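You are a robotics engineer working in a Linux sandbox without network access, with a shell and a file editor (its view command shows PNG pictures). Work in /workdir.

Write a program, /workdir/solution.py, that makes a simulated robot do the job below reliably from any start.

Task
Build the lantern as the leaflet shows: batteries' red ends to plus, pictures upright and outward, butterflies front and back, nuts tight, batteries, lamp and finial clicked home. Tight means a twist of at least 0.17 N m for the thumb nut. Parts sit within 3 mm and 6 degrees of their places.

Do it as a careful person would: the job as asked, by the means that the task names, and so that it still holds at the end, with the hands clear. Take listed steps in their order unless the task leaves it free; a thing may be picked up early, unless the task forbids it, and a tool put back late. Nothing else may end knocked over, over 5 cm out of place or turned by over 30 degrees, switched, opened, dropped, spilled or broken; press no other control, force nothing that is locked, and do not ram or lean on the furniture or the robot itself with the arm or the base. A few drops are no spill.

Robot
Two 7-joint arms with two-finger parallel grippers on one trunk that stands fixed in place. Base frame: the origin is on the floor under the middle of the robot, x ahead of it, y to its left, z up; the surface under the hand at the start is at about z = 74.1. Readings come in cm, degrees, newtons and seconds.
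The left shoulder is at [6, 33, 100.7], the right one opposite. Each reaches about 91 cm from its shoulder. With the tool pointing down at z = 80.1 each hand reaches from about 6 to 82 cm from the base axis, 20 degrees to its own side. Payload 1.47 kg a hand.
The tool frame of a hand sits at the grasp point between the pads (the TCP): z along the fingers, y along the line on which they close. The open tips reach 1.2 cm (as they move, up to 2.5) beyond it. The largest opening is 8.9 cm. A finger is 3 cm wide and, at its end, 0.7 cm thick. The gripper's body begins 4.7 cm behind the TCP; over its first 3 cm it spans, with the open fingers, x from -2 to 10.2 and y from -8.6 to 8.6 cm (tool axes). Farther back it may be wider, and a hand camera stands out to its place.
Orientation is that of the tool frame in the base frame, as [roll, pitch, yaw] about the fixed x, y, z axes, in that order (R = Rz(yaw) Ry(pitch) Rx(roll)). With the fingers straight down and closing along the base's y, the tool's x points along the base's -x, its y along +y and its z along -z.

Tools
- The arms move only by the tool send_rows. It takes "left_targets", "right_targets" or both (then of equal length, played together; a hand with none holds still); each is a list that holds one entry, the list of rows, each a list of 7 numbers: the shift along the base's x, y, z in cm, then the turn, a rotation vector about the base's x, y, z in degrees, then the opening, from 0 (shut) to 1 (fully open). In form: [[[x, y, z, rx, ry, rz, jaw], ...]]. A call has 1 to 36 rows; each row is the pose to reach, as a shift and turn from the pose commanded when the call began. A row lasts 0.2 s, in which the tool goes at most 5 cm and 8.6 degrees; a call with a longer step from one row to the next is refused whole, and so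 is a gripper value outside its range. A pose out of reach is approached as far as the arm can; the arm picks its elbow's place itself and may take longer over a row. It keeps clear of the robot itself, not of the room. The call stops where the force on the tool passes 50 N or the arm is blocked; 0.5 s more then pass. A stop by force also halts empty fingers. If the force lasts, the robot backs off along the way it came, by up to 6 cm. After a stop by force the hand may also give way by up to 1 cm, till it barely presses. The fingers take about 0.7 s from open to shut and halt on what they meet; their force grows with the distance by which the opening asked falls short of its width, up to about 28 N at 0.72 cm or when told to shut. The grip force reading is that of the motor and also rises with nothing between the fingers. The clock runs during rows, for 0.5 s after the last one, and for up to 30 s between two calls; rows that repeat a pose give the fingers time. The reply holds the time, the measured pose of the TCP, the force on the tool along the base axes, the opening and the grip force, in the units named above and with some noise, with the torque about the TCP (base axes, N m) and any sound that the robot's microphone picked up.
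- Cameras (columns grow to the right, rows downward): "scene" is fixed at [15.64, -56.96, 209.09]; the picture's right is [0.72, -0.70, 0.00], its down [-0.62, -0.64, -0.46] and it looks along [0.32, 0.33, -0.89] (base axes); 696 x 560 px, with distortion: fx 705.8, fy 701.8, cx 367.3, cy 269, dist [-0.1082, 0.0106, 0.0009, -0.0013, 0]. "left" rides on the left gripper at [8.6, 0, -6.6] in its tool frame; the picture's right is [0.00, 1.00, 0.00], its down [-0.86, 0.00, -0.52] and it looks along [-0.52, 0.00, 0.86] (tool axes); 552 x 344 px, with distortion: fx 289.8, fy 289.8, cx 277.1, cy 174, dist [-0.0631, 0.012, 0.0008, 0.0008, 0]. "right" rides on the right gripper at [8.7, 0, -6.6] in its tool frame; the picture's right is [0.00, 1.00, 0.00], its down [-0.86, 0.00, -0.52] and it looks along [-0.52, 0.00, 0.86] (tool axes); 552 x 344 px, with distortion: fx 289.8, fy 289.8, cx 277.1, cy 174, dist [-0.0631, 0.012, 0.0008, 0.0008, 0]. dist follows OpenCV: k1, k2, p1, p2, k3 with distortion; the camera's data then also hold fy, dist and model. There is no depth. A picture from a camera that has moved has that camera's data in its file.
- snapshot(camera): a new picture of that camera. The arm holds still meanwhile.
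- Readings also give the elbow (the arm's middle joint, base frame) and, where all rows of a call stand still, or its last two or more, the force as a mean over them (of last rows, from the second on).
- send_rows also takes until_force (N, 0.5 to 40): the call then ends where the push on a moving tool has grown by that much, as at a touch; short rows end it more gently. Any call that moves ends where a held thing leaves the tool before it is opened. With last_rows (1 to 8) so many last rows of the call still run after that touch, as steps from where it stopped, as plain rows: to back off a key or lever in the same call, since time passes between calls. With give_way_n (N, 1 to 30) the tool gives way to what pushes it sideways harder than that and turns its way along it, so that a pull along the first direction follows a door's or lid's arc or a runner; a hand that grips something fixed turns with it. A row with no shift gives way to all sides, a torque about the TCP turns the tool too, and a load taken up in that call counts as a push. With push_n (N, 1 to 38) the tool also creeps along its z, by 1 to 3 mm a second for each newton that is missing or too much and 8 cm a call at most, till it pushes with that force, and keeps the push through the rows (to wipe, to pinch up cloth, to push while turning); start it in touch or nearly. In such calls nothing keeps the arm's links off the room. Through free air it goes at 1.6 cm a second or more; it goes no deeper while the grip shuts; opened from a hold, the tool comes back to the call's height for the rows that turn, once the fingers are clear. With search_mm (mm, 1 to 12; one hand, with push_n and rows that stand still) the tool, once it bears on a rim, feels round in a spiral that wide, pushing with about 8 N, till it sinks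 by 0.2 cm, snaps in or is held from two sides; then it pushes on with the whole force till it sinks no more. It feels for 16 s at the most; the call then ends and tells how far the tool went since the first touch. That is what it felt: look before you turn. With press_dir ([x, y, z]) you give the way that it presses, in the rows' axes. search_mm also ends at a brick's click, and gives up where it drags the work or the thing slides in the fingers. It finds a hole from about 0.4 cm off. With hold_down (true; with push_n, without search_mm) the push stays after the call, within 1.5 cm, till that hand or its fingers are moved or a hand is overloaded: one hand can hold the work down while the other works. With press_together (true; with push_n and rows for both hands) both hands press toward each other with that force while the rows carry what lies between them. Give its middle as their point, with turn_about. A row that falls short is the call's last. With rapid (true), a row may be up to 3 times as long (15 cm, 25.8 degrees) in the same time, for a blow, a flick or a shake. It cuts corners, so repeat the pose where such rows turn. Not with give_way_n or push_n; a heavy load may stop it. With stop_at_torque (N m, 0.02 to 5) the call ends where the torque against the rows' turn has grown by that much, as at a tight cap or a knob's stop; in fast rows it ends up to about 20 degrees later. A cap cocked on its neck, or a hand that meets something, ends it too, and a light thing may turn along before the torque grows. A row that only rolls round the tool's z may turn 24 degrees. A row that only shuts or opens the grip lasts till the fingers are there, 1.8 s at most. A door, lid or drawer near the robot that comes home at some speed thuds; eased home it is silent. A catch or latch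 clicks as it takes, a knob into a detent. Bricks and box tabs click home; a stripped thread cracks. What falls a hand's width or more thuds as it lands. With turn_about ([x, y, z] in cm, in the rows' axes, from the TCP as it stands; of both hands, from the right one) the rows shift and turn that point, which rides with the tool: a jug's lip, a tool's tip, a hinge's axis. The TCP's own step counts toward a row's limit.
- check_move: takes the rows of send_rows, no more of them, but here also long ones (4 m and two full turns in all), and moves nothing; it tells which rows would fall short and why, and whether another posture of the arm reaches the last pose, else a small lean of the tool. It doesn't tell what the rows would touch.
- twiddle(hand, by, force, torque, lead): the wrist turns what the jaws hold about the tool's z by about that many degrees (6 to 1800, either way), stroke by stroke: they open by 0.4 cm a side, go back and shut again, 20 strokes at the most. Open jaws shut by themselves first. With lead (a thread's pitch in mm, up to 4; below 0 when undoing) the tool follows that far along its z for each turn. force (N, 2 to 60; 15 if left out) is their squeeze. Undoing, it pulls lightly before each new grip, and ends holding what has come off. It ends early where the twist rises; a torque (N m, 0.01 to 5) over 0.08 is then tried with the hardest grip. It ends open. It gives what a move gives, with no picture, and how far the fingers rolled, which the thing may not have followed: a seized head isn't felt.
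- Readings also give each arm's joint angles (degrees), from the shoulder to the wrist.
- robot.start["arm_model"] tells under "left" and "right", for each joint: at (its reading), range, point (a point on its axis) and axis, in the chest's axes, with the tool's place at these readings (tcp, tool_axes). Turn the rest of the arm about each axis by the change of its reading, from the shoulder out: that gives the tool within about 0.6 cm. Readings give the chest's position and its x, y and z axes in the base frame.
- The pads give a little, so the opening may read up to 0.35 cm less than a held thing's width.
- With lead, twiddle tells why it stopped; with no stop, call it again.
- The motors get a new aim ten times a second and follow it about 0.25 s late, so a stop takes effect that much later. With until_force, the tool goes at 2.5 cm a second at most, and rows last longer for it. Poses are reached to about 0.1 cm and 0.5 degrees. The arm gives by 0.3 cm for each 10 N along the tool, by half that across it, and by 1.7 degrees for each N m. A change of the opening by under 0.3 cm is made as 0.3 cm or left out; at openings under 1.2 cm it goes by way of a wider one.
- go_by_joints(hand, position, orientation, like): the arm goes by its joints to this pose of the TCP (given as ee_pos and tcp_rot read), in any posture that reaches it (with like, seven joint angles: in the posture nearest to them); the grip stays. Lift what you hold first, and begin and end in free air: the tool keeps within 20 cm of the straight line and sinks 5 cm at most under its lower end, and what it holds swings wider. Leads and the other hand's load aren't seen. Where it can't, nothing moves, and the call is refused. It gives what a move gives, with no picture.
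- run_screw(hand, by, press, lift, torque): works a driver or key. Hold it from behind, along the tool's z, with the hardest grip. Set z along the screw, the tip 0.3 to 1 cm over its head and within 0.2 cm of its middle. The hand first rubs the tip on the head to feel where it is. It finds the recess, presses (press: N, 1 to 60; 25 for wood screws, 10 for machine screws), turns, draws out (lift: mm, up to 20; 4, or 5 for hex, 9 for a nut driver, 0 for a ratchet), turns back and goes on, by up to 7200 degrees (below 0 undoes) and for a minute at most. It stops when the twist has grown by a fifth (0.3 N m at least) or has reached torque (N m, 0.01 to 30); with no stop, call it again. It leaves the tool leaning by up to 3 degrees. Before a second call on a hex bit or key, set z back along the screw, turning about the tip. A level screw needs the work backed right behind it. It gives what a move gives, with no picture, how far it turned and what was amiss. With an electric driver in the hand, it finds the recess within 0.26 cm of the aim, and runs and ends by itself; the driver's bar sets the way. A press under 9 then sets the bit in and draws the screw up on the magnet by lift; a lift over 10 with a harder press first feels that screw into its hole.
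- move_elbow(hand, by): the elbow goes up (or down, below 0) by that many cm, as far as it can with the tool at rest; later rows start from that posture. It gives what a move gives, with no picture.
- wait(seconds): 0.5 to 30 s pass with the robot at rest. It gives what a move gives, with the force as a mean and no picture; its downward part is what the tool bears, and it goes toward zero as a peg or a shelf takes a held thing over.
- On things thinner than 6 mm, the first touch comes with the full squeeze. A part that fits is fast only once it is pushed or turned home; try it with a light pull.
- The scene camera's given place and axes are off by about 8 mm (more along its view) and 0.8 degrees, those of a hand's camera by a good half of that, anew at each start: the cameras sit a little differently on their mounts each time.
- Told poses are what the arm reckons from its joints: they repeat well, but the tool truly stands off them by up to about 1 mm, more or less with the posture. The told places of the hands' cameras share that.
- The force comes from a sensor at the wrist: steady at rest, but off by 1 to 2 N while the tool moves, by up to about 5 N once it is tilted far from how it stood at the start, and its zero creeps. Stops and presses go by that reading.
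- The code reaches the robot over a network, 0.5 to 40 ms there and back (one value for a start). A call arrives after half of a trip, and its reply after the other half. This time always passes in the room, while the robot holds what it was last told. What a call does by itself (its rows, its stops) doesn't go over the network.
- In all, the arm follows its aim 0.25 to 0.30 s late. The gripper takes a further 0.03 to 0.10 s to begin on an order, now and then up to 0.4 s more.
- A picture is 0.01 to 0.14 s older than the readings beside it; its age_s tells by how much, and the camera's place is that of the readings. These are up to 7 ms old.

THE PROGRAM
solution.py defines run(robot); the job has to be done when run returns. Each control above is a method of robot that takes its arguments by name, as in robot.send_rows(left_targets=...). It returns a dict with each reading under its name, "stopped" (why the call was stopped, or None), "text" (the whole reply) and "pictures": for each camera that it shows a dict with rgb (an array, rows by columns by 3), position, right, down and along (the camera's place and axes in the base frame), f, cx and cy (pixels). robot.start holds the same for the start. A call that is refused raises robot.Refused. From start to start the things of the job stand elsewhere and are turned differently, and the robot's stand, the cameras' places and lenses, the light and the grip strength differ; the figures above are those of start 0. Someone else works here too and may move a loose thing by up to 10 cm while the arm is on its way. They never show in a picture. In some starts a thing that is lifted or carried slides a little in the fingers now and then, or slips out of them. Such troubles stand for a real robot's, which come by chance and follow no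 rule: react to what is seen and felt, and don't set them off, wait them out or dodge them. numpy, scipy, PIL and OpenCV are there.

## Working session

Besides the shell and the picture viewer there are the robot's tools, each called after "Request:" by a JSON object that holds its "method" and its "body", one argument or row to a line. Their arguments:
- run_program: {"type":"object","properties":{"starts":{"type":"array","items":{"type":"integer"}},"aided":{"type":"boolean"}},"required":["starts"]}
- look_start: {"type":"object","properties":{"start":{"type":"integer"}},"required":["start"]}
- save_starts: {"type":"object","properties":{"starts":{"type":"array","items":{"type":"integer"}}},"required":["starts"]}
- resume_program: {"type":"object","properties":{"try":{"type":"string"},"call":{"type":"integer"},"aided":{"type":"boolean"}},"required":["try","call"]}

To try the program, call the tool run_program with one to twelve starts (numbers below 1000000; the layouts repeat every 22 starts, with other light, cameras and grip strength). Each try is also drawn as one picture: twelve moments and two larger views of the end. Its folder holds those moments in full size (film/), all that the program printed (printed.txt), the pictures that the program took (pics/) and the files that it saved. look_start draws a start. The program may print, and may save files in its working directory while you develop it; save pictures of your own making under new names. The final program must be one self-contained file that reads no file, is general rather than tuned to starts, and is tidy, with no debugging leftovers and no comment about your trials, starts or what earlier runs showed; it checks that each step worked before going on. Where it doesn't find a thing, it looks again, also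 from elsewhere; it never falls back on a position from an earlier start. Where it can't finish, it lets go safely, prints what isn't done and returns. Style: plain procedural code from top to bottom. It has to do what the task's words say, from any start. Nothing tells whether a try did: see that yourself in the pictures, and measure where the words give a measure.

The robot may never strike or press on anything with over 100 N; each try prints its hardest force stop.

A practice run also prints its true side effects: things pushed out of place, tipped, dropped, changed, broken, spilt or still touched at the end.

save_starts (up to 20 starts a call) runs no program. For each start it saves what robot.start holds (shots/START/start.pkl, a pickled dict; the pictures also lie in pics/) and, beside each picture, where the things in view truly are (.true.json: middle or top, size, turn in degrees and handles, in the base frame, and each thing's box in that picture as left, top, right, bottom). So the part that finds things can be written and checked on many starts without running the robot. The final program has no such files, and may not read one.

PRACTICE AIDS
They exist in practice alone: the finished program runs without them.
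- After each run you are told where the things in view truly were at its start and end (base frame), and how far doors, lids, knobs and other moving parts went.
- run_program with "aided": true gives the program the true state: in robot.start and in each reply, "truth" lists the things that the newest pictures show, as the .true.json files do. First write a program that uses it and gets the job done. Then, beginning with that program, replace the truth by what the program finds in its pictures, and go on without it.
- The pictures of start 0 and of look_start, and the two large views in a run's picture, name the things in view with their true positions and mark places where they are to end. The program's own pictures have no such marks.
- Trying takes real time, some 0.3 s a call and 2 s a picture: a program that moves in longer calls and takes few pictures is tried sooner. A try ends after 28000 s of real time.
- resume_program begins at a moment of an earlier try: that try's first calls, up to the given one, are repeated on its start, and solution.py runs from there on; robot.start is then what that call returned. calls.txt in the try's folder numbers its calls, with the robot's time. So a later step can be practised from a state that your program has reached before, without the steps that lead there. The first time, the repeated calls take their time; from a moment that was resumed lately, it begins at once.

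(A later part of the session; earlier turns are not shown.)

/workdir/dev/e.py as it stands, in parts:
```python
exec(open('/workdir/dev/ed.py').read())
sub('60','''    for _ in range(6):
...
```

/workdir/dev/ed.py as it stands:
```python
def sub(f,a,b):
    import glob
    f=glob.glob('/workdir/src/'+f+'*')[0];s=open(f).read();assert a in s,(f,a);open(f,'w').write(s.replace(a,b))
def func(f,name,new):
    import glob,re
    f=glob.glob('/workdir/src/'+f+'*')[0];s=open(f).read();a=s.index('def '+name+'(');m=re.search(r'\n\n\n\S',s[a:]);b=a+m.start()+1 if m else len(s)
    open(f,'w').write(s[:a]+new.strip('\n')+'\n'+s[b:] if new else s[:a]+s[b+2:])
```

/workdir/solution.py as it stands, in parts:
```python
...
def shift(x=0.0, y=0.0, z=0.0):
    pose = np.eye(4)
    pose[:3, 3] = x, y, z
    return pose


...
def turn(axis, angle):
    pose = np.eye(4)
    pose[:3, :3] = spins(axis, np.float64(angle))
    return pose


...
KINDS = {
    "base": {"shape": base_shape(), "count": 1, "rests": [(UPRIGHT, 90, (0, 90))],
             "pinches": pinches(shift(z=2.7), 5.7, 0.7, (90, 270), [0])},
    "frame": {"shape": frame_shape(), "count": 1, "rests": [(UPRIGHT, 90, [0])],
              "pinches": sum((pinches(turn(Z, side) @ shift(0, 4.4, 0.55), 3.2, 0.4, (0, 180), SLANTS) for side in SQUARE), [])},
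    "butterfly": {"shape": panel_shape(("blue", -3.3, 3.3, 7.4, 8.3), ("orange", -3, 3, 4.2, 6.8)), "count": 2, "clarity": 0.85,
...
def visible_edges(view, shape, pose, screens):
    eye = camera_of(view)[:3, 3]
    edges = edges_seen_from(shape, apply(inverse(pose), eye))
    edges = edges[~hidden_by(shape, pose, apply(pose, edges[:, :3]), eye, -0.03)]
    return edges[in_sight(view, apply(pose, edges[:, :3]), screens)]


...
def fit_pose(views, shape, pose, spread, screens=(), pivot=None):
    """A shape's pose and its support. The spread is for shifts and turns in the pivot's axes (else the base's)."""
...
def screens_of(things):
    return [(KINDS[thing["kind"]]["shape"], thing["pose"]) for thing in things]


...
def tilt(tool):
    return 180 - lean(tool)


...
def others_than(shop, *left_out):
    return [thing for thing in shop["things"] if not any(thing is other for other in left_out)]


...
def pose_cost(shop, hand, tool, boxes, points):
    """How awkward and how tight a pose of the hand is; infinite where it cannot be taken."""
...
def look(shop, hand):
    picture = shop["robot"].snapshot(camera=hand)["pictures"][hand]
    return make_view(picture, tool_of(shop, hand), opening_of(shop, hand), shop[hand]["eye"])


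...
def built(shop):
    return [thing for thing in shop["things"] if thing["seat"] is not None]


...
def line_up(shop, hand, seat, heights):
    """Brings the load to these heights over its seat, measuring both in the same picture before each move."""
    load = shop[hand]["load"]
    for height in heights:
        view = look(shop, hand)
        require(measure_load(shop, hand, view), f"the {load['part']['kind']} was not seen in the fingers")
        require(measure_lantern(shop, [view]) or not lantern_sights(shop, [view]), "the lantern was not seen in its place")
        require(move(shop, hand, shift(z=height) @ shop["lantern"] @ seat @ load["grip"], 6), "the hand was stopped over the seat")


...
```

```bash
cd /workdir && awk 'length($0)>140 && $0 !~ /^ *note\(/ {print FILENAME": "FNR": "$0}' src/*.py; cat src/40_plan.py
```

```text
src/35_find.py: 88:     return [shift(*grid[row, column]) @ turn(Z, best_yaw[row, column]) for row, column in sorted(peaks, key=lambda peak: -best[tuple(peak)])]
src/40_plan.py: 214:         choices = [(tilt(tool) / 5 + sum(pose_cost(shop, hand, shift(*offset) @ tool, boxes, points) for offset in (0 * Z, 3 * Z, way / 2, way)),
src/50_look.py: 193:         seen = [(thing["seat"], visible_edges(view, *screens_of([thing])[0], screens_of(others_than(shop, thing)))) for thing in built(shop)]
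src/55_handle.py: 21:     part["pose"], support = fit_pose([look(shop, hand)], KINDS[kind]["shape"], seen["pose"], [0.15, 0.15, 0.02, 0, 0, 2], screens_of(others))


# ---------------------------------------------------------------- planning
# The "shop" is a dict with the robot and its last reply, the arms, the table's height, the things that were found
# (kind, pose and, once built in, the seat in the base's frame), the low clutter that is not part of the kit, and the
# poses of the tool at which a grasp has failed.

# How a part is set down: the heights over its goal at which it is lined up, how far the tool may tilt, the ledge
# (a height over the table) that the fingers must stay over, and how far the part may slide down once it is let go.
PLAINLY = {"heights": (3,), "most_tilt": 63, "ledge": 0.0, "slide": 0.3}


def tool_at(position, yaw, pitch=0.0):
    """The tool pointing down with its camera looking towards yaw, and pitched that way."""
    return shift(*position) @ turn(Z, yaw) @ turn(Y, 180 - pitch)


HANDIEST = (41, 0)
PARKED = {hand: tool_at([36, 40 * SIDE[hand], 106], 60 * SIDE[hand]) for hand in HANDS}


def other_hand(hand):
    return HANDS[hand == "left"]


def tilt(tool):
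    return 180 - lean(tool)


def hand_boxes(narrow, wide):
    """The room that the hand takes at openings from narrow to wide, as boxes (x0, x1, y0, y1, z0, z1) for y >= 0."""
    tip, half = tip_depth(narrow), min(wide, FULL_OPENING) / 2
    return np.array([[-1.55, 1.55, narrow / 2, half + 0.75, -3, tip], [-0.8, 0.8, half, half + 1.45, -3, tip - 1],
                     [-1.5, 1.5, half, half + 2.5, -5, tip - 3.5], [-1.3, 1.3, half, min(half + 5.1, 8.6), -10, tip - 5.3],
                     [-2.2, 3.2, -1, 5.3, -15, -4.6], [-3.8, 3.8, -1, 5.3, -15, -7.9], [-5.6, 0, -1, 2, -12, -8.2],
                     [0, 10.8, -1, 1.6, -12, -6.5], [-5.5, 5.5, -1, 5.5, -28, -14]])


def gap_to_boxes(points, boxes):
    if not len(points):
        return 99.0
    points = points.T.copy()
    return np.maximum(boxes[:, ::2, None] - points, points - boxes[:, 1::2, None]).max(axis=1).min()


def hand_gap(tool, boxes, points):
    """The hand's distance from the nearest of the points."""
    local = apply(inverse(tool), points)
    local[:, 1] = np.abs(local[:, 1])
    return gap_to_boxes(local[(local[:, 1] < 13) & (np.abs(local[:, 0] - 2) < 13) & (local[:, 2] < 7)], boxes)


def body_height(tool, boxes):
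    """The height of the lowest corner of the hand, leaving out the fingers."""
    spans = boxes[2:].reshape(-1, 3, 2) * tool[2, :3, None]
    return tool[2, 3] + np.min(spans[:, 0].min(axis=1) - np.abs(spans[:, 1, 1]) + spans[:, 2].min(axis=1))


def finger_height(tool, opening):
    """The height of the lowest corner of the fingertips."""
    return tool[2, 3] + tip_depth(opening) * tool[2, 2] - 1.55 * abs(tool[2, 0])


def load_gap(kind, pose, points):
    cloud = cloud_of(KINDS[kind]["shape"])
    return gap_to_boxes(apply(inverse(pose), points), np.c_[cloud.min(axis=0), cloud.max(axis=0)].reshape(1, 6))


def forearm_gap(arm, joints, points):
    places = arm_shape(arm, joints)[0]
    links = np.r_[np.linspace(places[3], places[4], 6), places[5:]]
    near = points[points[:, 2] > links[:, 2].min() - 12]
    return length(near[:, None] - links).min() - 6.5 if len(near) else 99.0


def obstacles(shop, *left_out):
    return np.concatenate([shop["clutter"]] + [points_of(thing) for thing in others_than(shop, *left_out)])


def others_than(shop, *left_out):
    return [thing for thing in shop["things"] if not any(thing is other for other in left_out)]


def posture_for(shop, hand, tool, points):
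    """The most relaxed posture that reaches a pose with the wrist off the trunk, the table and the other arm, and the forearm
    off the points. As there may be walls, the arm stays about within the robot's width unless the tool itself is farther out."""
    for joints in postures(shop[hand], tool)[:36:6]:
        places = np.r_[arm_shape(shop[hand], joints)[0], [tool[:3, 3]]]
        narrow = np.abs(places[:4, 1]).max() < 46 and np.abs(places[4:, 1]).max() < max(44, abs(tool[1, 3]) + 6)
        apart = length(np.maximum((places[4:, :2] - PARKED[other_hand(hand)][:2, 3]) * [1, SIDE[hand]], 0)).min() > 20
        if narrow and apart and np.all(places[4:7, ::2] > [19, shop["table"] + 9]) and forearm_gap(shop[hand], joints, points) > 2:
            return joints
    return None


def pose_cost(shop, hand, tool, boxes, points):
    """How awkward and how tight a pose of the hand is; infinite where it cannot be taken."""
    if not within_reach(shop[hand], tool) or body_height(tool, boxes) < shop["table"] + 0.8:
        return np.inf
    gap = hand_gap(tool, boxes, points)
    joints = None if gap < 0.05 else posture_for(shop, hand, tool, points)
    return np.inf if joints is None else 0.4 * strain(joints) + 1.5 / (min(gap, 3) + 0.2)


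def grasps(part):
    """The ways to pinch a part as it lies, the plainest first: each with the tool in the part's frame as "grip".
    Where a slanting finger's corner would meet the table, the part is taken nearer to that corner."""
    floor, found = points_of(part)[:, 2].min(), []
    for pinch, width, deepest in KINDS[part["kind"]]["pinches"]:
        pose = part["pose"] @ pinch
        if tilt(pose) > 56 or abs(pose[2, 1]) > (0.7 if part["kind"] == "frame" else 0.25):
            continue
        room = max(pose[2, 3] - floor - max(0.14, (width / 2 + 1.6) * abs(pose[2, 1])), 0.2)
        for aside, least in ((0, 0.7 * deepest), (0.6, 0.7 * deepest), (1.2, 0.21), (1.5, 0.15)):
            depth = min((room - (1.55 - aside) * abs(pose[2, 0])) / -pose[2, 2], deepest)
            if depth > least:
                found.append({"grip": pinch @ shift(aside * np.sign(pose[2, 0].round(1)), 0, depth - tip_depth(width)),
                              "width": width, "depth": depth,
                              "cost": tilt(pose) / 10 + 15 * abs(pose[2, 1]) + 1.5 * aside ** 2 + width / 3 - depth})
                break
    return sorted(found, key=lambda grasp: grasp["cost"])


def backed_off(tool, distance):
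    """Where the hand comes from on its way to a grasp."""
    return shift(*distance * unit(0.7 * Z - tool[:3, 2])) @ tool


def taking_cost(shop, hand, tool, width, points):
    """How awkward it is to pinch something with the tool at a pose, and the opening with which to come."""
    unsighted = hand_gap(tool, np.array([[2, 6, -1, 1, -4, 0], [5, 9, -1, 1, -7, -3]]), points) < 0
    failures = sum(length(step_between(tool, failed) / [2, 2, 2, 25, 25, 25]) < 1 for failed in shop["failed"])
    for play, cost in ((1.6, 0), (0.7, 1)):
        boxes = hand_boxes(width, width + play)
        if hand_gap(tool, boxes, points) > 0.3 or play < 1:
            cost += pose_cost(shop, hand, tool, boxes, points)
            if cost < np.inf and all(pose_cost(shop, hand, backed_off(tool, d), boxes, points) < np.inf for d in (3, 7)):
                return cost + 2 * unsighted + 4 * failures, width + play
    return np.inf, None


def best_plan(shop, part, start, goals, how):
    """The cheapest hand, grasp and goal with which to take a part from the pose start and set it down, or None.
    The goals are (pose, cost) pairs."""
    points, best = obstacles(shop, part), {"cost": np.inf}
    beside = points[points[:, 2] > points_of({**part, "pose": start})[:, 2].min() + 0.4]
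    for grasp, hand in itertools.product(grasps({**part, "pose": start}), HANDS):
        options = [goal for goal in goals if tilt(goal[0] @ grasp["grip"]) < how["most_tilt"]]
        if not options or grasp["cost"] + min(cost for _, cost in options) + 2 > best["cost"]:
            continue
        taking, opening = taking_cost(shop, hand, start @ grasp["grip"], grasp["width"], beside)
        boxes = hand_boxes(grasp["width"], grasp["width"] + LETTING_GO)
        for goal, cost in options:
            tool = goal @ grasp["grip"]
            slide = max(shop["table"] + how["ledge"] - finger_height(tool, grasp["width"]), 0)
            cost += grasp["cost"] + taking + tilt(tool) / 20 + 0.5 * shop[hand]["parked"]
            if cost + 1 < best["cost"] and slide < how["slide"]:
                cost += pose_cost(shop, hand, shift(z=slide) @ tool, boxes, points)
                if cost < best["cost"] and pose_cost(shop, hand, shift(z=how["heights"][0]) @ tool, boxes, points) < np.inf:
                    best = {**grasp, "cost": cost, "hand": hand, "opening": opening, "goal": goal}
    return best if best["cost"] < np.inf else None


def free_places(shop, part, radius):
    """Places on the table, well apart, with nothing else within radius: the handiest for both arms first."""
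    points, chosen = obstacles(shop, part)[::2, :2], []
    places = np.array(list(itertools.product(np.arange(28, 62, 2), np.arange(-30, 31, 2), [shop["table"]])))
    gaps = np.array([length(points - place[:2]).min() for place in places]) - radius
    for index in np.argsort(length(places[:, :2] - HANDIEST) - 1.5 * np.minimum(gaps, 5)):
        if gaps[index] > 0 and all(length(places[index] - other) > 7 for other in chosen):
            chosen.append(places[index])
    return chosen


def stopovers(shop, part):
    """Poses in which a part can be left on a free part of the table."""
    places = free_places(shop, part, length(np.ptp(cloud_of(KINDS[part["kind"]]["shape"]), axis=0)) / 2 + 3)[:4]
    poses = [turn(Z, yaw) @ rest for _, rest, period, twists in rests_of(part["kind"], True) if rest is not IN_RACK
             for yaw in (range(0, 360, 45) if period or len(twists) > 1 else [0])]
    return [shift(*place) @ pose for place in places for pose in poses]


def relay_plan(shop, part, goals, how):
    """The first leg of a part's way to one of the goals by one or two stopovers, or None.
    A nut is too low for slanting fingers to bring it right down to the table."""
    stops, onto_table = stopovers(shop, part), {**PLAINLY, "slide": 1.4} if part["kind"] == "nut" else PLAINLY
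    for manner in (how, onto_table):
        onward = [best_plan(shop, part, stop, goals, manner) for stop in stops]
        goals = [(stop @ turn(Z, twist), plan["cost"]) for stop, plan in zip(stops, onward) if plan
                 for twist in (ROUND[::3] if how["turns"] == ROUND else [0])]
        plan = best_plan(shop, part, part["pose"], goals, onto_table)
        if plan:
            return plan
    return None


def drag_plan(shop, part):
    """The hand, its pose with the shut fingertips on a part, and the shift that draws the part to more room.
    None if there is no way, or the part stands tall."""
    cloud, points, boxes = points_of(part), obstacles(shop, part), hand_boxes(0, 0)
    if np.ptp(cloud[:, 2]) > 5 and lean(part["pose"]) < 8:
        return None
    central = cloud[length((cloud - cloud.mean(axis=0))[:, :2]) < 1.3]
    top = np.r_[central[central[:, 2] > central[:, 2].max() - 1.5, :2].mean(axis=0), central[:, 2].max()]
    near = points[length(points - top) < 25, None, :2]

    def crowding(way):
        gaps = [length(near - (cloud[::4] + share * way)[:, :2]).min(axis=1) for share in (0.3, 0.6, 1)]
        return np.sum(np.exp(-np.array(gaps))) + length((top + way)[:2] - HANDIEST)

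    tools = [tool_at(top, yaw, pitch) @ shift(-1.55 * np.sign(pitch), 0, -tip_depth(0))
             for yaw in ROUND for pitch in (0, -20, 20, -35, -50, -62)]
    for way in sorted((3 + 0.6 * length(np.ptp(cloud, axis=0))) * circle(16), key=crowding)[:4]:
        choices = [(tilt(tool) / 5 + sum(pose_cost(shop, hand, shift(*offset) @ tool, boxes, points) for offset in (0 * Z, 3 * Z, way / 2, way)),
                    hand, tool) for hand in HANDS for tool in tools]
        cost, hand, tool = min(choices, key=lambda choice: choice[0])
        if cost < np.inf:
            return hand, tool, way
    return None
```

```bash
cd /workdir && python - <<'E'
exec(open('dev/ed.py').read())
sub('35','''    return [shift(*grid[row, column]) @ turn(Z, best_yaw[row, column]) for row, column in sorted(peaks, key=lambda peak: -best[tuple(peak)])]''',
'''    return [shift(*grid[row, column]) @ turn(Z, best_yaw[row, column])
            for row, column in sorted(peaks, key=lambda peak: -best[tuple(peak)])]''')
sub('40','''        choices = [(tilt(tool) / 5 + sum(pose_cost(shop, hand, shift(*offset) @ tool, boxes, points) for offset in (0 * Z, 3 * Z, way / 2, way)),
                    hand, tool) for hand in HANDS for tool in tools]''',
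'''        offsets = [shift(*offset) for offset in (0 * Z, 3 * Z, way / 2, way)]
        choices = [(tilt(tool) / 5 + sum(pose_cost(shop, hand, offset @ tool, boxes, points) for offset in offsets), hand, tool)
                   for hand in HANDS for tool in tools]''')
sub('50','''        seen = [(thing["seat"], visible_edges(view, *screens_of([thing])[0], screens_of(others_than(shop, thing)))) for thing in built(shop)]''',
'''        seen = [(thing["seat"], visible_edges(view, *screens_of([thing])[0], screens_of(others_than(shop, thing))))
                for thing in built(shop)]''')
sub('55','''    part["pose"], support = fit_pose([look(shop, hand)], KINDS[kind]["shape"], seen["pose"], [0.15, 0.15, 0.02, 0, 0, 2], screens_of(others))''',
'''    view = look(shop, hand)
    part["pose"], support = fit_pose([view], KINDS[kind]["shape"], seen["pose"], [0.15, 0.15, 0.02, 0, 0, 2], screens_of(others))''')
E
dev/final.sh && cp solution.py final_v1.py
```

```text
unused globals set()
1793 lines, longest 140 over 140: 0
[]
```

Request:
{"method": "run_program", "body": {
  "starts": [200,201,202,203,204,205,206,207,208,209,210,211]
}}

```text
start 200: the program ran to its end; ended at 1592 s after 690 calls; force stops 0; side effects: none; picture: runs/034_start200/film.png
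truly, at the start (base frame, cm): lantern base middle [65.7, -3.4, 80.7], turned -83.0 degrees; amber shade middle [54.0, -40.0, 76.9], turned 99.0 degrees; grooved post middle [59.1, 16.2, 78.9], turned -114.0 degrees; grooved post middle [66.3, 13.1, 78.9], turned -86.0 degrees; grooved post middle [67.0, 19.4, 78.9], turned -69.0 degrees; grooved post middle [63.0, 27.2, 78.9], turned -81.0 degrees; butterfly panel middle [74.9, 2.3, 79.3], turned -82.0 degrees; tulip panel middle [73.4, 12.8, 79.3], turned -82.0 degrees; butterfly panel middle [79.9, 13.7, 79.3], turned -82.0 degrees; tulip panel middle [81.4, 3.2, 79.3], turned -82.0 degrees; top frame middle [76.5, -19.4, 74.8], turned -78.0 degrees; lantern roof middle [79.1, -40.3, 76.9], turned -168.0 degrees; battery middle [70.8, 30.1, 75.0], turned 98.0 degrees; battery middle [49.9, -10.0, 75.0], turned -76.0 degrees; lamp unit middle [51.3, -21.9, 76.7], turned -154.0 degrees; thumb nut middle [63.5, -18.8, 75.0], turned -162.0 degrees
truly, at the end (base frame, cm): lantern base middle [40.1, 5.7, 80.7], turned -93.0 degrees; amber shade middle [40.1, 5.8, 81.0], turned -100.0 degrees; grooved post middle [35.8, 10.6, 80.3], turned -93.0 degrees; grooved post middle [35.2, 1.4, 80.3], turned -3.0 degrees; grooved post middle [45.0, 10.1, 80.3], turned 177.0 degrees; grooved post middle [44.4, 0.8, 80.3], turned 87.0 degrees; butterfly panel middle [35.5, 6.0, 80.5], turned -93.0 degrees; tulip panel middle [39.8, 1.0, 80.5], turned -4.0 degrees; butterfly panel middle [44.8, 5.4, 80.5], turned 86.0 degrees; tulip panel middle [40.4, 10.4, 80.5], turned 177.0 degrees; top frame middle [40.1, 5.7, 85.4], turned 176.0 degrees; lantern roof middle [40.1, 5.8, 87.9], turned 97.0 degrees; lamp unit middle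 [40.1, 5.7, 78.5], turned 87.0 degrees; thumb nut middle [35.7, 10.6, 86.6], turned 132.0 degrees; thumb nut middle [44.4, 0.9, 86.6], turned 54.0 degrees; thumb nut middle [35.2, 1.4, 86.6], turned -173.0 degrees
Trying again, as the shade has moved.
Trying again, as the hand was stopped on its way across.
The lantern is built.

start 201: the program ran to its end; ended at 397 s after 271 calls; force stops 0; side effects: none; picture: runs/034_start201/film.png
truly, at the start (base frame, cm): lantern base middle [62.1, 7.8, 80.7], turned -80.0 degrees; amber shade middle [73.8, -19.1, 76.9], turned 145.0 degrees; grooved post middle [54.9, 26.2, 78.9], turned -85.0 degrees; grooved post middle [46.4, 25.5, 78.9], turned -71.0 degrees; grooved post middle [58.9, 28.9, 78.9], turned -59.0 degrees; grooved post middle [52.6, 31.2, 78.9], turned -105.0 degrees; butterfly panel middle [72.1, 12.4, 79.2], turned -80.0 degrees; tulip panel middle [70.3, 22.9, 79.2], turned -80.0 degrees; butterfly panel middle [76.9, 24.0, 79.2], turned -80.0 degrees; tulip panel middle [78.6, 13.5, 79.2], turned -80.0 degrees; top frame middle [75.6, -5.9, 74.8], turned -78.0 degrees; lantern roof middle [51.0, -34.3, 76.8], turned -162.0 degrees; battery middle [40.3, 12.9, 75.0], turned 51.0 degrees; battery middle [57.0, 42.2, 75.0], turned 79.0 degrees; lamp unit middle [58.9, -8.1, 76.7], turned 98.0 degrees; thumb nut middle [60.5, -15.3, 75.0], turned -118.0 degrees
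truly, at the end (base frame, cm): lantern base middle [40.1, -4.2, 80.7], turned -90.0 degrees; amber shade middle [73.8, -19.1, 76.9], turned 145.0 degrees; grooved post middle [54.9, 26.2, 78.9], turned -85.0 degrees; grooved post middle [46.4, 25.5, 78.9], turned -71.0 degrees; grooved post middle [58.9, 28.9, 78.9], turned -59.0 degrees; grooved post middle [52.6, 31.2, 78.9], turned -105.0 degrees; butterfly panel middle [72.1, 12.4, 79.2], turned -80.0 degrees; tulip panel middle [70.3, 22.9, 79.2], turned -80.0 degrees; butterfly panel middle [76.9, 24.0, 79.2], turned -80.0 degrees; tulip panel middle [78.6, 13.5, 79.2], turned -80.0 degrees; top frame middle [75.6, -5.9, 74.8], turned -78.0 degrees; lantern roof middle [51.0, -34.3, 76.8], turned -162.0 degrees; battery middle [14.2, -11.3, 5.3], turned -146.0 degrees; battery middle [38.7, -4.2, 77.2], turned -90.0 degrees; lamp unit middle [58.9, -8.1, 76.7], turned 98.0 degrees; thumb nut middle [60.5, -15.3, 75.0], turned -118.0 degrees
Trying again, as the hand was stopped on its way up.
Trying again, as the hand was stopped on its way across.
Giving up, as the battery was not found. Not built in: battery, lamp, shade, post, post, post, post, butterfly, tulip, butterfly, tulip, frame, nut, nut, nut, nut, roof, finial.

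start 202: the program ran to its end; ended at 1497 s after 629 calls; force stops 0; side effects: none; picture: runs/034_start202/film.png
truly, at the start (base frame, cm): lantern base middle [59.0, 3.9, 81.2], turned 176.0 degrees; amber shade middle [46.9, -5.9, 77.4], turned 16.0 degrees; grooved post middle [46.1, 15.1, 79.4], turned -114.0 degrees; grooved post middle [64.9, 14.9, 79.4], turned -115.0 degrees; grooved post middle [72.6, 28.3, 79.4], turned -125.0 degrees; grooved post middle [57.2, 33.7, 79.4], turned -80.0 degrees; butterfly panel middle [71.1, 9.3, 79.8], turned -95.0 degrees; tulip panel middle [72.0, 19.9, 79.8], turned -95.0 degrees; butterfly panel middle [78.6, 19.4, 79.8], turned -95.0 degrees; tulip panel middle [77.7, 8.8, 79.8], turned -95.0 degrees; top frame middle [70.9, -14.4, 75.3], turned -91.0 degrees; lantern roof middle [43.7, -27.1, 77.4], turned 60.0 degrees; battery middle [43.4, 8.2, 75.5], turned -105.0 degrees; battery middle [71.3, -2.9, 75.5], turned 157.0 degrees; lamp unit middle [57.0, -11.6, 77.2], turned -35.0 degrees; thumb nut middle [64.2, -23.3, 75.5], turned 87.0 degrees
truly, at the end (base frame, cm): lantern base middle [33.5, -1.9, 81.2], turned 177.0 degrees; amber shade middle [33.5, -1.9, 81.5], turned 133.0 degrees; grooved post middle [38.2, 2.5, 80.8], turned -2.0 degrees; grooved post middle [28.6, -6.3, 80.8], turned 87.0 degrees; grooved post middle [37.8, -6.7, 80.8], turned -2.0 degrees; grooved post middle [29.1, 2.9, 80.8], turned -3.0 degrees; butterfly panel middle [33.7, 2.7, 81.0], turned 178.0 degrees; tulip panel middle [28.7, -1.7, 81.0], turned -93.0 degrees; butterfly panel middle [33.3, -6.6, 81.0], turned -2.0 degrees; tulip panel middle [38.1, -2.0, 81.0], turned 88.0 degrees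; top frame middle [33.5, -1.8, 85.9], turned -92.0 degrees; lantern roof middle [33.6, -1.8, 88.3], turned -121.0 degrees; lamp unit middle [33.5, -1.9, 79.0], turned -3.0 degrees; thumb nut middle [28.7, -6.3, 87.1], turned -11.0 degrees; thumb nut middle [29.1, 2.9, 87.1], turned 138.0 degrees; thumb nut middle [38.3, 2.5, 87.1], turned 131.0 degrees
Trying again, as the nut was not seen between the fingers.
The lantern is built.

start 203: the program ran to its end; ended at 1615 s after 652 calls; force stops 0; side effects: none; picture: runs/034_start203/film.png
truly, at the start (base frame, cm): lantern base middle [53.5, -10.9, 80.2], turned -24.0 degrees; amber shade middle [70.8, -13.4, 76.4], turned -153.0 degrees; grooved post middle [50.3, 9.2, 78.4], turned -131.0 degrees; grooved post middle [61.6, 13.2, 78.4], turned -118.0 degrees; grooved post middle [68.3, 19.9, 78.4], turned -101.0 degrees; grooved post middle [69.8, 24.2, 78.4], turned -103.0 degrees; butterfly panel middle [67.3, -2.5, 78.7], turned -90.0 degrees; tulip panel middle [67.3, 8.1, 78.7], turned -90.0 degrees; butterfly panel middle [73.9, 8.1, 78.7], turned -90.0 degrees; tulip panel middle [73.9, -2.5, 78.7], turned -90.0 degrees; top frame middle [71.5, -27.5, 74.3], turned -86.0 degrees; lantern roof middle [64.4, -49.8, 76.3], turned -171.0 degrees; battery middle [76.8, -12.1, 74.5], turned 106.0 degrees; battery middle [37.9, -12.8, 74.5], turned 66.0 degrees; lamp unit middle [46.5, -45.8, 76.2], turned -21.0 degrees; thumb nut middle [56.1, -23.0, 74.5], turned -15.0 degrees
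truly, at the end (base frame, cm): lantern base middle [53.6, -11.0, 80.2], turned -26.0 degrees; amber shade middle [53.6, -11.0, 80.5], turned -75.0 degrees; grooved post middle [47.5, -13.0, 79.8], turned -26.0 degrees; grooved post middle [55.8, -17.1, 79.8], turned 63.0 degrees; grooved post middle [59.9, -8.8, 79.8], turned -26.0 degrees; grooved post middle [51.6, -4.8, 79.8], turned 154.0 degrees; butterfly panel middle [51.7, -15.2, 79.9], turned -27.0 degrees; tulip panel middle [57.9, -13.1, 79.9], turned 64.0 degrees; butterfly panel middle [55.7, -6.7, 79.9], turned 154.0 degrees; tulip panel middle [49.5, -8.9, 79.9], turned -116.0 degrees; top frame middle [53.7, -10.9, 84.9], turned -116.0 degrees; lantern roof middle [53.8, -10.9, 87.3], turned 163.0 degrees; lamp unit middle [53.6, -11.0, 78.0], turned 154.0 degrees; thumb nut middle [51.5, -4.8, 86.1], turned -17.0 degrees; thumb nut middle [47.5, -13.1, 86.1], turned -16.0 degrees; thumb nut middle [55.8, -17.1, 86.1], turned 132.0 degrees
Trying again, as the roof was not seen in its place.
The lantern is built.

start 204: the program ran to its end; ended at 1817 s after 788 calls; force stops 0; side effects: none; picture: runs/034_start204/film.png
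truly, at the start (base frame, cm): lantern base middle [63.6, -9.3, 79.7], turned -99.0 degrees; amber shade middle [48.3, -49.9, 75.9], turned 13.0 degrees; grooved post middle [50.9, 9.3, 77.9], turned -128.0 degrees; grooved post middle [59.6, 20.1, 77.9], turned -135.0 degrees; grooved post middle [72.5, 11.4, 77.9], turned -84.0 degrees; grooved post middle [67.1, 22.5, 77.9], turned -75.0 degrees; butterfly panel middle [73.9, -7.6, 78.3], turned -100.0 degrees; tulip panel middle [75.8, 2.9, 78.3], turned -100.0 degrees; butterfly panel middle [82.3, 1.7, 78.3], turned -100.0 degrees; tulip panel middle [80.4, -8.7, 78.3], turned -100.0 degrees; top frame middle [72.7, -28.9, 73.8], turned -100.0 degrees; lantern roof middle [69.1, -51.3, 75.9], turned 169.0 degrees; battery middle [47.3, -21.2, 74.0], turned 122.0 degrees; battery middle [55.0, -20.5, 74.0], turned -64.0 degrees; lamp unit middle [49.7, -7.8, 75.7], turned -163.0 degrees; thumb nut middle [55.3, -33.0, 74.0], turned -100.0 degrees
truly, at the end (base frame, cm): lantern base middle [35.5, 3.5, 79.7], turned -99.0 degrees; amber shade middle [35.5, 3.6, 80.0], turned -107.0 degrees; grooved post middle [31.6, 8.7, 79.3], turned 171.0 degrees; grooved post middle [30.2, -0.4, 79.3], turned -99.0 degrees; grooved post middle [40.7, 7.4, 79.3], turned -99.0 degrees; grooved post middle [39.3, -1.7, 79.3], turned -99.0 degrees; butterfly panel middle [30.8, 4.2, 79.5], turned -99.0 degrees; tulip panel middle [34.7, -1.2, 79.5], turned -8.0 degrees; butterfly panel middle [40.1, 2.8, 79.5], turned 81.0 degrees; top frame middle [35.5, 3.6, 84.4], turned -99.0 degrees; lantern roof middle [35.6, 3.6, 86.9], turned 70.0 degrees; lamp unit middle [35.5, 3.5, 77.5], turned -99.0 degrees; thumb nut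 middle [39.3, -1.7, 85.6], turned 83.0 degrees
Trying again, as the battery was not seen between the fingers.
Trying again, as the hand was stopped on its way across.
Trying again, as the hand did not get to the butterfly.
Trying again, as the hand was stopped on its way up.
Trying again, as the hand was stopped on its way across.
The lantern is built.

start 205: the program ran to its end; ended at 1445 s after 610 calls; force stops 0; side effects: none; picture: runs/034_start205/film.png
truly, at the start (base frame, cm): lantern base middle [55.2, 3.3, 79.5], turned -132.0 degrees; amber shade middle [72.5, -12.6, 75.7], turned 12.0 degrees; grooved post middle [67.5, 32.0, 77.7], turned -115.0 degrees; grooved post middle [56.0, 31.5, 77.7], turned -78.0 degrees; grooved post middle [72.9, 34.1, 77.7], turned -106.0 degrees; grooved post middle [62.1, 38.1, 77.7], turned -98.0 degrees; butterfly panel middle [70.7, 10.4, 78.1], turned -83.0 degrees; tulip panel middle [69.3, 20.9, 78.1], turned -83.0 degrees; butterfly panel middle [75.8, 21.7, 78.1], turned -83.0 degrees; tulip panel middle [77.2, 11.2, 78.1], turned -83.0 degrees; top frame middle [81.7, -8.2, 73.6], turned -164.0 degrees; lantern roof middle [44.3, -17.5, 75.6], turned 20.0 degrees; battery middle [44.2, 21.3, 73.8], turned 71.0 degrees; battery middle [78.5, 38.1, 73.8], turned -147.0 degrees; lamp unit middle [57.4, -12.2, 75.5], turned 79.0 degrees; thumb nut middle [67.4, -14.3, 73.8], turned -63.0 degrees
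truly, at the end (base frame, cm): lantern base middle [55.0, 3.2, 79.5], turned -135.0 degrees; grooved post middle [55.0, -3.3, 79.1], turned -135.0 degrees; grooved post middle [55.0, 9.8, 79.1], turned 46.0 degrees; grooved post middle [48.5, 3.3, 79.1], turned -45.0 degrees; tulip panel middle [51.7, -0.1, 79.3], turned -45.0 degrees; top frame middle [55.1, 3.3, 84.2], turned -135.0 degrees; lantern roof middle [55.1, 3.3, 86.6], turned -117.0 degrees; thumb nut middle [55.1, -3.3, 85.4], turned -41.0 degrees; thumb nut middle [55.0, 9.8, 85.4], turned -150.0 degrees; thumb nut middle [48.5, 3.2, 85.4], turned -105.0 degrees; thumb nut middle [61.5, 3.3, 85.4], turned 15.0 degrees; crystal finial middle [55.1, 3.3, 90.0], turned -54.0 degrees; resin pen middle [55.3, 49.9, 75.0], turned -78.0 degrees; resin pen middle [54.3, 54.6, 75.0], turned -78.0 degrees; pen rest middle [54.6, 54.7, 74.0], turned -78.0 degrees; resin pen middle [53.2, 59.4, 75.0], turned -78.0 degrees
The lantern is built.

start 206: the program ran to its end; ended at 1836 s after 834 calls; force stops 0; side effects: none; picture: runs/034_start206/film.png
truly, at the start (base frame, cm): lantern base middle [38.8, -25.2, 80.2], turned 172.0 degrees; amber shade middle [49.6, -37.9, 76.4], turned 110.0 degrees; grooved post middle [74.3, 17.9, 78.4], turned -104.0 degrees; grooved post middle [73.6, 10.5, 78.4], turned -89.0 degrees; grooved post middle [68.9, 22.7, 78.4], turned -72.0 degrees; grooved post middle [72.5, 27.1, 78.4], turned -100.0 degrees; butterfly panel middle [68.5, -7.5, 78.7], turned -122.0 degrees; tulip panel middle [74.2, 1.4, 78.7], turned -122.0 degrees; butterfly panel middle [79.7, -2.1, 78.7], turned -122.0 degrees; tulip panel middle [74.1, -11.0, 78.7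], turned -122.0 degrees; top frame middle [72.5, -24.7, 74.3], turned 169.0 degrees; lantern roof middle [71.0, -44.6, 76.3], turned 106.0 degrees; battery middle [62.2, 26.3, 74.5], turned -52.0 degrees; battery middle [87.0, 22.4, 74.5], turned 135.0 degrees; lamp unit middle [51.1, 0.0, 76.2], turned -168.0 degrees; thumb nut middle [59.3, -14.5, 74.5], turned -85.0 degrees
truly, at the end (base frame, cm): lantern base middle [35.7, -1.7, 80.2], turned -179.0 degrees; amber shade middle [35.7, -1.7, 80.5], turned -23.0 degrees; grooved post middle [31.0, 2.8, 79.8], turned 1.0 degrees; grooved post middle [40.4, -6.3, 79.8], turned 91.0 degrees; grooved post middle [40.3, 3.0, 79.8], turned -89.0 degrees; butterfly panel middle [35.7, 3.0, 79.9], turned -179.0 degrees; butterfly panel middle [35.8, -6.4, 79.9], turned 1.0 degrees; tulip panel middle [40.4, -1.6, 79.9], turned 90.0 degrees; top frame middle [35.7, -1.8, 84.9], turned 90.0 degrees; lantern roof middle [35.7, -1.8, 87.3], turned -120.0 degrees; thumb nut middle [31.1, 2.8, 86.1], turned -35.0 degrees; thumb nut middle [40.4, -6.3, 86.1], turned -105.0 degrees; thumb nut middle [40.3, 2.9, 86.1], turned 43.0 degrees; thumb nut middle [31.2, -6.4, 86.1], turned 47.0 degrees; crystal finial middle [35.7, -1.8, 90.6], turned 87.0 degrees; resin pen middle [68.6, 41.3, 75.7], turned -98.0 degrees
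Trying again, as the post slipped out.
Trying again, as the post slipped out.
Trying again, as the hand was stopped on its way across.
Trying again, as the hand was stopped on its way across.
The lantern is built.

start 207: the program ran to its end; ended at 1988 s after 860 calls; force stops 0; side effects: none; picture: runs/034_start207/film.png
truly, at the start (base frame, cm): lantern base middle [43.4, 29.2, 79.4], turned 26.0 degrees; amber shade middle [70.0, -10.9, 75.6], turned -48.0 degrees; grooved post middle [64.1, 13.7, 77.6], turned -83.0 degrees; grooved post middle [57.0, 27.2, 77.6], turned -88.0 degrees; grooved post middle [60.8, 21.6, 77.6], turned -107.0 degrees; grooved post middle [61.3, 31.2, 77.6], turned -86.0 degrees; butterfly panel middle [68.7, 8.1, 78.0], turned -105.0 degrees; tulip panel middle [71.4, 18.3, 78.0], turned -105.0 degrees; butterfly panel middle [77.8, 16.7, 78.0], turned -105.0 degrees; tulip panel middle [75.1, 6.4, 78.0], turned -105.0 degrees; top frame middle [42.5, 2.2, 73.5], turned -163.0 degrees; lantern roof middle [64.5, -20.7, 75.5], turned -58.0 degrees; battery middle [63.1, -5.2, 73.7], turned -122.0 degrees; battery middle [42.5, 14.2, 73.7], turned -14.0 degrees; lamp unit middle [36.9, -12.4, 75.4], turned -170.0 degrees; thumb nut middle [55.0, -14.0, 73.7], turned -92.0 degrees
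truly, at the end (base frame, cm): lantern base middle [43.2, 29.5, 79.4], turned 25.0 degrees; grooved post middle [40.9, 23.3, 79.0], turned -65.0 degrees; grooved post middle [49.3, 27.2, 79.0], turned -155.0 degrees; grooved post middle [37.1, 31.7, 79.0], turned 115.0 degrees; butterfly panel middle [45.2, 25.2, 79.2], turned 25.0 degrees; tulip panel middle [39.0, 27.4, 79.2], turned -65.0 degrees; top frame middle [43.2, 29.4, 84.1], turned -65.0 degrees; lantern roof middle [43.2, 29.5, 86.5], turned 124.0 degrees; thumb nut middle [40.9, 23.4, 85.3], turned -56.0 degrees; thumb nut middle [45.4, 35.6, 85.3], turned -20.0 degrees; thumb nut middle [37.0, 31.7, 85.3], turned 132.0 degrees; thumb nut middle [49.3, 27.3, 85.3], turned 40.0 degrees; crystal finial middle [43.2, 29.5, 89.9], turned -67.0 degrees; resin pen middle [61.4, 42.7, 74.9], turned -94.0 degrees; resin pen middle [61.7, 47.5, 74.9], turned -94.0 degrees; pen rest middle [62.1, 47.5, 73.9], turned -94.0 degrees
Trying again, as the nut slipped out.
Trying again, as the nut was not seen between the fingers.
Trying again, as the nut slipped out.
Trying again, as the hand was stopped on its way across.
The lantern is built.

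start 208: the program ran to its end; ended at 1599 s after 674 calls; force stops 0; side effects: none; picture: runs/034_start208/film.png
truly, at the start (base frame, cm): lantern base middle [52.1, 1.0, 81.0], turned 123.0 degrees; amber shade middle [70.1, -13.9, 77.2], turned -104.0 degrees; grooved post middle [64.0, 28.9, 79.2], turned -77.0 degrees; grooved post middle [57.8, 31.7, 79.2], turned -103.0 degrees; grooved post middle [54.6, 27.3, 79.2], turned -70.0 degrees; grooved post middle [48.6, 38.1, 79.2], turned -37.0 degrees; butterfly panel middle [74.9, 15.9, 79.6], turned -66.0 degrees; tulip panel middle [70.7, 25.6, 79.6], turned -66.0 degrees; butterfly panel middle [76.7, 28.2, 79.6], turned -66.0 degrees; tulip panel middle [81.0, 18.5, 79.6], turned -66.0 degrees; top frame middle [83.4, -3.3, 75.1], turned -75.0 degrees; lantern roof middle [74.9, -34.1, 77.1], turned 81.0 degrees; battery middle [43.4, 13.2, 75.3], turned -40.0 degrees; battery middle [75.1, 5.8, 75.3], turned 156.0 degrees; lamp unit middle [52.7, -16.6, 77.0], turned 1.0 degrees; thumb nut middle [64.9, -16.8, 75.3], turned -68.0 degrees
truly, at the end (base frame, cm): lantern base middle [41.9, 0.0, 81.0], turned 91.0 degrees; amber shade middle [41.9, -0.1, 81.3], turned -76.0 degrees; grooved post middle [37.4, -4.7, 80.6], turned -179.0 degrees; grooved post middle [37.3, 4.5, 80.6], turned -178.0 degrees; grooved post middle [46.6, -4.6, 80.6], turned -179.0 degrees; grooved post middle [46.5, 4.6, 80.6], turned -90.0 degrees; butterfly panel middle [46.6, 0.0, 80.8], turned 91.0 degrees; tulip panel middle [41.8, 4.7, 80.8], turned -179.0 degrees; butterfly panel middle [37.3, -0.1, 80.8], turned -89.0 degrees; tulip panel middle [42.0, -4.7, 80.8], turned 1.0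 degrees; top frame middle [42.0, 0.0, 85.7], turned 91.0 degrees; lantern roof middle [42.0, 0.0, 88.1], turned 171.0 degrees; lamp unit middle [41.9, 0.0, 78.8], turned 91.0 degrees; thumb nut middle [46.4, 4.6, 86.9], turned -11.0 degrees; thumb nut middle [46.6, -4.6, 86.9], turned -146.0 degrees; thumb nut middle [37.4, -4.7, 86.9], turned 146.0 degrees
Trying again, as the finial was not seen in its place.
The lantern is built.

start 209: the program ran to its end; ended at 1586 s after 664 calls; force stops 0; side effects: none; picture: runs/034_start209/film.png
truly, at the start (base frame, cm): lantern base middle [58.6, -5.8, 80.4], turned -96.0 degrees; amber shade middle [57.0, -28.8, 76.6], turned -102.0 degrees; grooved post middle [49.4, 12.9, 78.6], turned -100.0 degrees; grooved post middle [58.2, 20.1, 78.6], turned -100.0 degrees; grooved post middle [67.6, 23.0, 78.6], turned -69.0 degrees; grooved post middle [55.8, 28.2, 78.6], turned -81.0 degrees; butterfly panel middle [70.6, 4.2, 79.0], turned -102.0 degrees; tulip panel middle [72.8, 14.6, 79.0], turned -102.0 degrees; butterfly panel middle [79.3, 13.2, 79.0], turned -102.0 degrees; tulip panel middle [77.0, 2.8, 79.0], turned -102.0 degrees; top frame middle [73.8, -15.0, 74.5], turned -83.0 degrees; lantern roof middle [67.4, -39.9, 76.6], turned -82.0 degrees; battery middle [76.8, 30.7, 74.7], turned -138.0 degrees; battery middle [62.9, 20.4, 74.7], turned -92.0 degrees; lamp unit middle [38.1, -8.7, 76.4], turned -110.0 degrees; thumb nut middle [54.8, -23.7, 74.7], turned 138.0 degrees
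truly, at the end (base frame, cm): lantern base middle [36.4, 7.2, 80.4], turned -97.0 degrees; amber shade middle [36.5, 7.2, 80.7], turned -19.0 degrees; grooved post middle [32.3, 12.3, 80.0], turned -6.0 degrees; grooved post middle [31.3, 3.1, 80.0], turned -5.0 degrees; grooved post middle [41.6, 11.2, 80.0], turned 84.0 degrees; grooved post middle [40.5, 2.1, 80.0], turned 173.0 degrees; butterfly panel middle [31.8, 7.7, 80.2], turned -96.0 degrees; tulip panel middle [35.9, 2.5, 80.2], turned -7.0 degrees; butterfly panel middle [41.1, 6.6, 80.2], turned 83.0 degrees; tulip panel middle [37.0, 11.8, 80.2], turned 173.0 degrees; top frame middle [36.4, 7.2, 85.1], turned 174.0 degrees; lantern roof middle [36.5, 7.3, 87.6], turned -178.0 degrees; lamp unit middle [36.4, 7.2, 78.2], turned 83.0 degrees; thumb nut middle [32.4, 12.3, 86.3], turned 99.0 degrees; thumb nut middle [40.5, 2.1, 86.3], turned -170.0 degrees; thumb nut middle [31.3, 3.2, 86.3], turned -111.0 degrees
Trying again, as the lamp was not seen in its place.
The lantern is built.

start 210: the program ran to its end; ended at 1561 s after 680 calls; force stops 0; side effects: none; picture: runs/034_start210/film.png
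truly, at the start (base frame, cm): lantern base middle [48.5, -26.1, 79.8], turned 59.0 degrees; amber shade middle [61.2, -46.2, 76.0], turned -32.0 degrees; grooved post middle [68.0, 1.7, 78.0], turned -87.0 degrees; grooved post middle [57.3, 6.0, 78.0], turned -84.0 degrees; grooved post middle [62.4, 4.6, 78.0], turned -109.0 degrees; grooved post middle [69.5, 15.2, 78.0], turned -124.0 degrees; butterfly panel middle [77.7, -13.4, 78.3], turned -100.0 degrees; tulip panel middle [79.6, -2.9, 78.3], turned -100.0 degrees; butterfly panel middle [86.1, -4.1, 78.3], turned -100.0 degrees; tulip panel middle [84.2, -14.5, 78.3], turned -100.0 degrees; top frame middle [77.5, -35.6, 73.9], turned -112.0 degrees; lantern roof middle [71.9, -48.5, 75.9], turned 86.0 degrees; battery middle [71.3, -23.4, 74.1], turned 4.0 degrees; battery middle [71.8, -16.6, 74.1], turned 120.0 degrees; lamp unit middle [60.0, -55.8, 75.8], turned -150.0 degrees; thumb nut middle [60.7, -30.7, 74.1], turned -71.0 degrees
truly, at the end (base frame, cm): lantern base middle [42.3, -0.2, 79.8], turned 42.0 degrees; amber shade middle [42.4, -0.3, 80.1], turned -22.0 degrees; grooved post middle [42.7, 6.3, 79.4], turned -48.0 degrees; grooved post middle [42.0, -6.7, 79.4], turned -48.0 degrees; grooved post middle [48.9, -0.6, 79.4], turned -138.0 degrees; grooved post middle [35.8, 0.1, 79.4], turned -47.0 degrees; tulip panel middle [45.9, 2.9, 79.5], turned 132.0 degrees; top frame middle [42.4, -0.2, 84.5], turned 42.0 degrees; lantern roof middle [42.4, -0.2, 86.9], turned 140.0 degrees; lamp unit middle [42.3, -0.2, 77.6], turned 42.0 degrees; thumb nut middle [48.8, -0.6, 85.7], turned 174.0 degrees; thumb nut middle [35.8, 0.1, 85.7], turned -155.0 degrees; thumb nut middle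 [42.0, -6.7, 85.7], turned -109.0 degrees; thumb nut middle [42.7, 6.3, 85.7], turned 168.0 degrees; crystal finial middle [42.4, -0.2, 90.2], turned -45.0 degrees
Trying again, as the hand was stopped on its way up.
The lantern is built.

start 211: the program ran to its end; ended at 1707 s after 754 calls; force stops 0; side effects: none; picture: runs/034_start211/film.png
truly, at the start (base frame, cm): lantern base middle [61.1, -5.6, 80.7], turned 1.0 degrees; amber shade middle [50.0, -8.7, 76.9], turned -44.0 degrees; grooved post middle [66.0, 14.4, 78.9], turned -82.0 degrees; grooved post middle [53.1, 13.2, 78.9], turned -123.0 degrees; grooved post middle [61.7, 15.8, 78.9], turned -57.0 degrees; grooved post middle [53.1, 22.7, 78.9], turned -54.0 degrees; butterfly panel middle [72.0, -4.6, 79.2], turned -89.0 degrees; tulip panel middle [71.8, 6.0, 79.2], turned -89.0 degrees; butterfly panel middle [78.4, 6.1, 79.2], turned -89.0 degrees; tulip panel middle [78.6, -4.5, 79.2], turned -89.0 degrees; top frame middle [76.3, -20.4, 74.8], turned -77.0 degrees; lantern roof middle [79.7, -35.2, 76.8], turned -86.0 degrees; battery middle [66.3, 21.9, 75.0], turned 21.0 degrees; battery middle [56.6, -21.7, 75.0], turned 146.0 degrees; lamp unit middle [44.2, 4.9, 76.7], turned 161.0 degrees; thumb nut middle [48.8, -22.1, 75.0], turned 144.0 degrees
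truly, at the end (base frame, cm): lantern base middle [31.7, 18.4, 80.7], turned -5.0 degrees; amber shade middle [31.8, 18.4, 81.0], turned -35.0 degrees; grooved post middle [26.7, 14.2, 80.3], turned -4.0 degrees; grooved post middle [36.7, 22.6, 80.3], turned 85.0 degrees; grooved post middle [35.8, 13.4, 80.3], turned 175.0 degrees; butterfly panel middle [31.3, 13.8, 80.4], turned -5.0 degrees; tulip panel middle [36.4, 18.0, 80.4], turned 85.0 degrees; butterfly panel middle [32.2, 23.1, 80.4], turned 175.0 degrees; top frame middle [31.7, 18.5, 85.4], turned 85.0 degrees; lantern roof middle [31.7, 18.5, 87.8], turned -93.0 degrees; lamp unit middle [31.7, 18.4, 78.5], turned -5.0 degrees; thumb nut middle [26.7, 14.2, 86.6], turned 63.0 degrees; thumb nut middle [35.9, 13.4, 86.6], turned -14.0 degrees; thumb nut middle [36.7, 22.6, 86.6], turned -76.0 degrees; thumb nut middle [27.5, 23.4, 86.6], turned 108.0 degrees; crystal finial middle [31.7, 18.5, 91.1], turned 151.0 degrees
Trying again, as the nut was not seen between the fingers.
The lantern is built.
```

```bash
cd /workdir && cmp solution.py final_v1.py; ls runs/034_start201 runs/034_start201/film; ls runs/034_start201/pics | wc -l; grep -n "left the tool\|thud" runs/034_start201/calls.txt | cut -c1-300; sed -n 50,56p runs/034_start201/calls.txt | cut -c1-300
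```

```text
runs/034_start201:
calls.txt
film
film.png
pics
printed.txt
solution.py

runs/034_start201/film:
00_0s.png
01_18s.png
02_48s.png
03_93s.png
04_110s.png
05_132s.png
06_165s.png
07_199s.png
08_240s.png
09_285s.png
10_355s.png
11_397s.png
200
50 101.6 s go_by_joints
51 102.6 s go_by_joints
52 104.3 s go_by_joints
53 105.3 s send_rows
54 105.3 s snapshot
55 106.1 s send_rows
56 107.5 s send_rows
```

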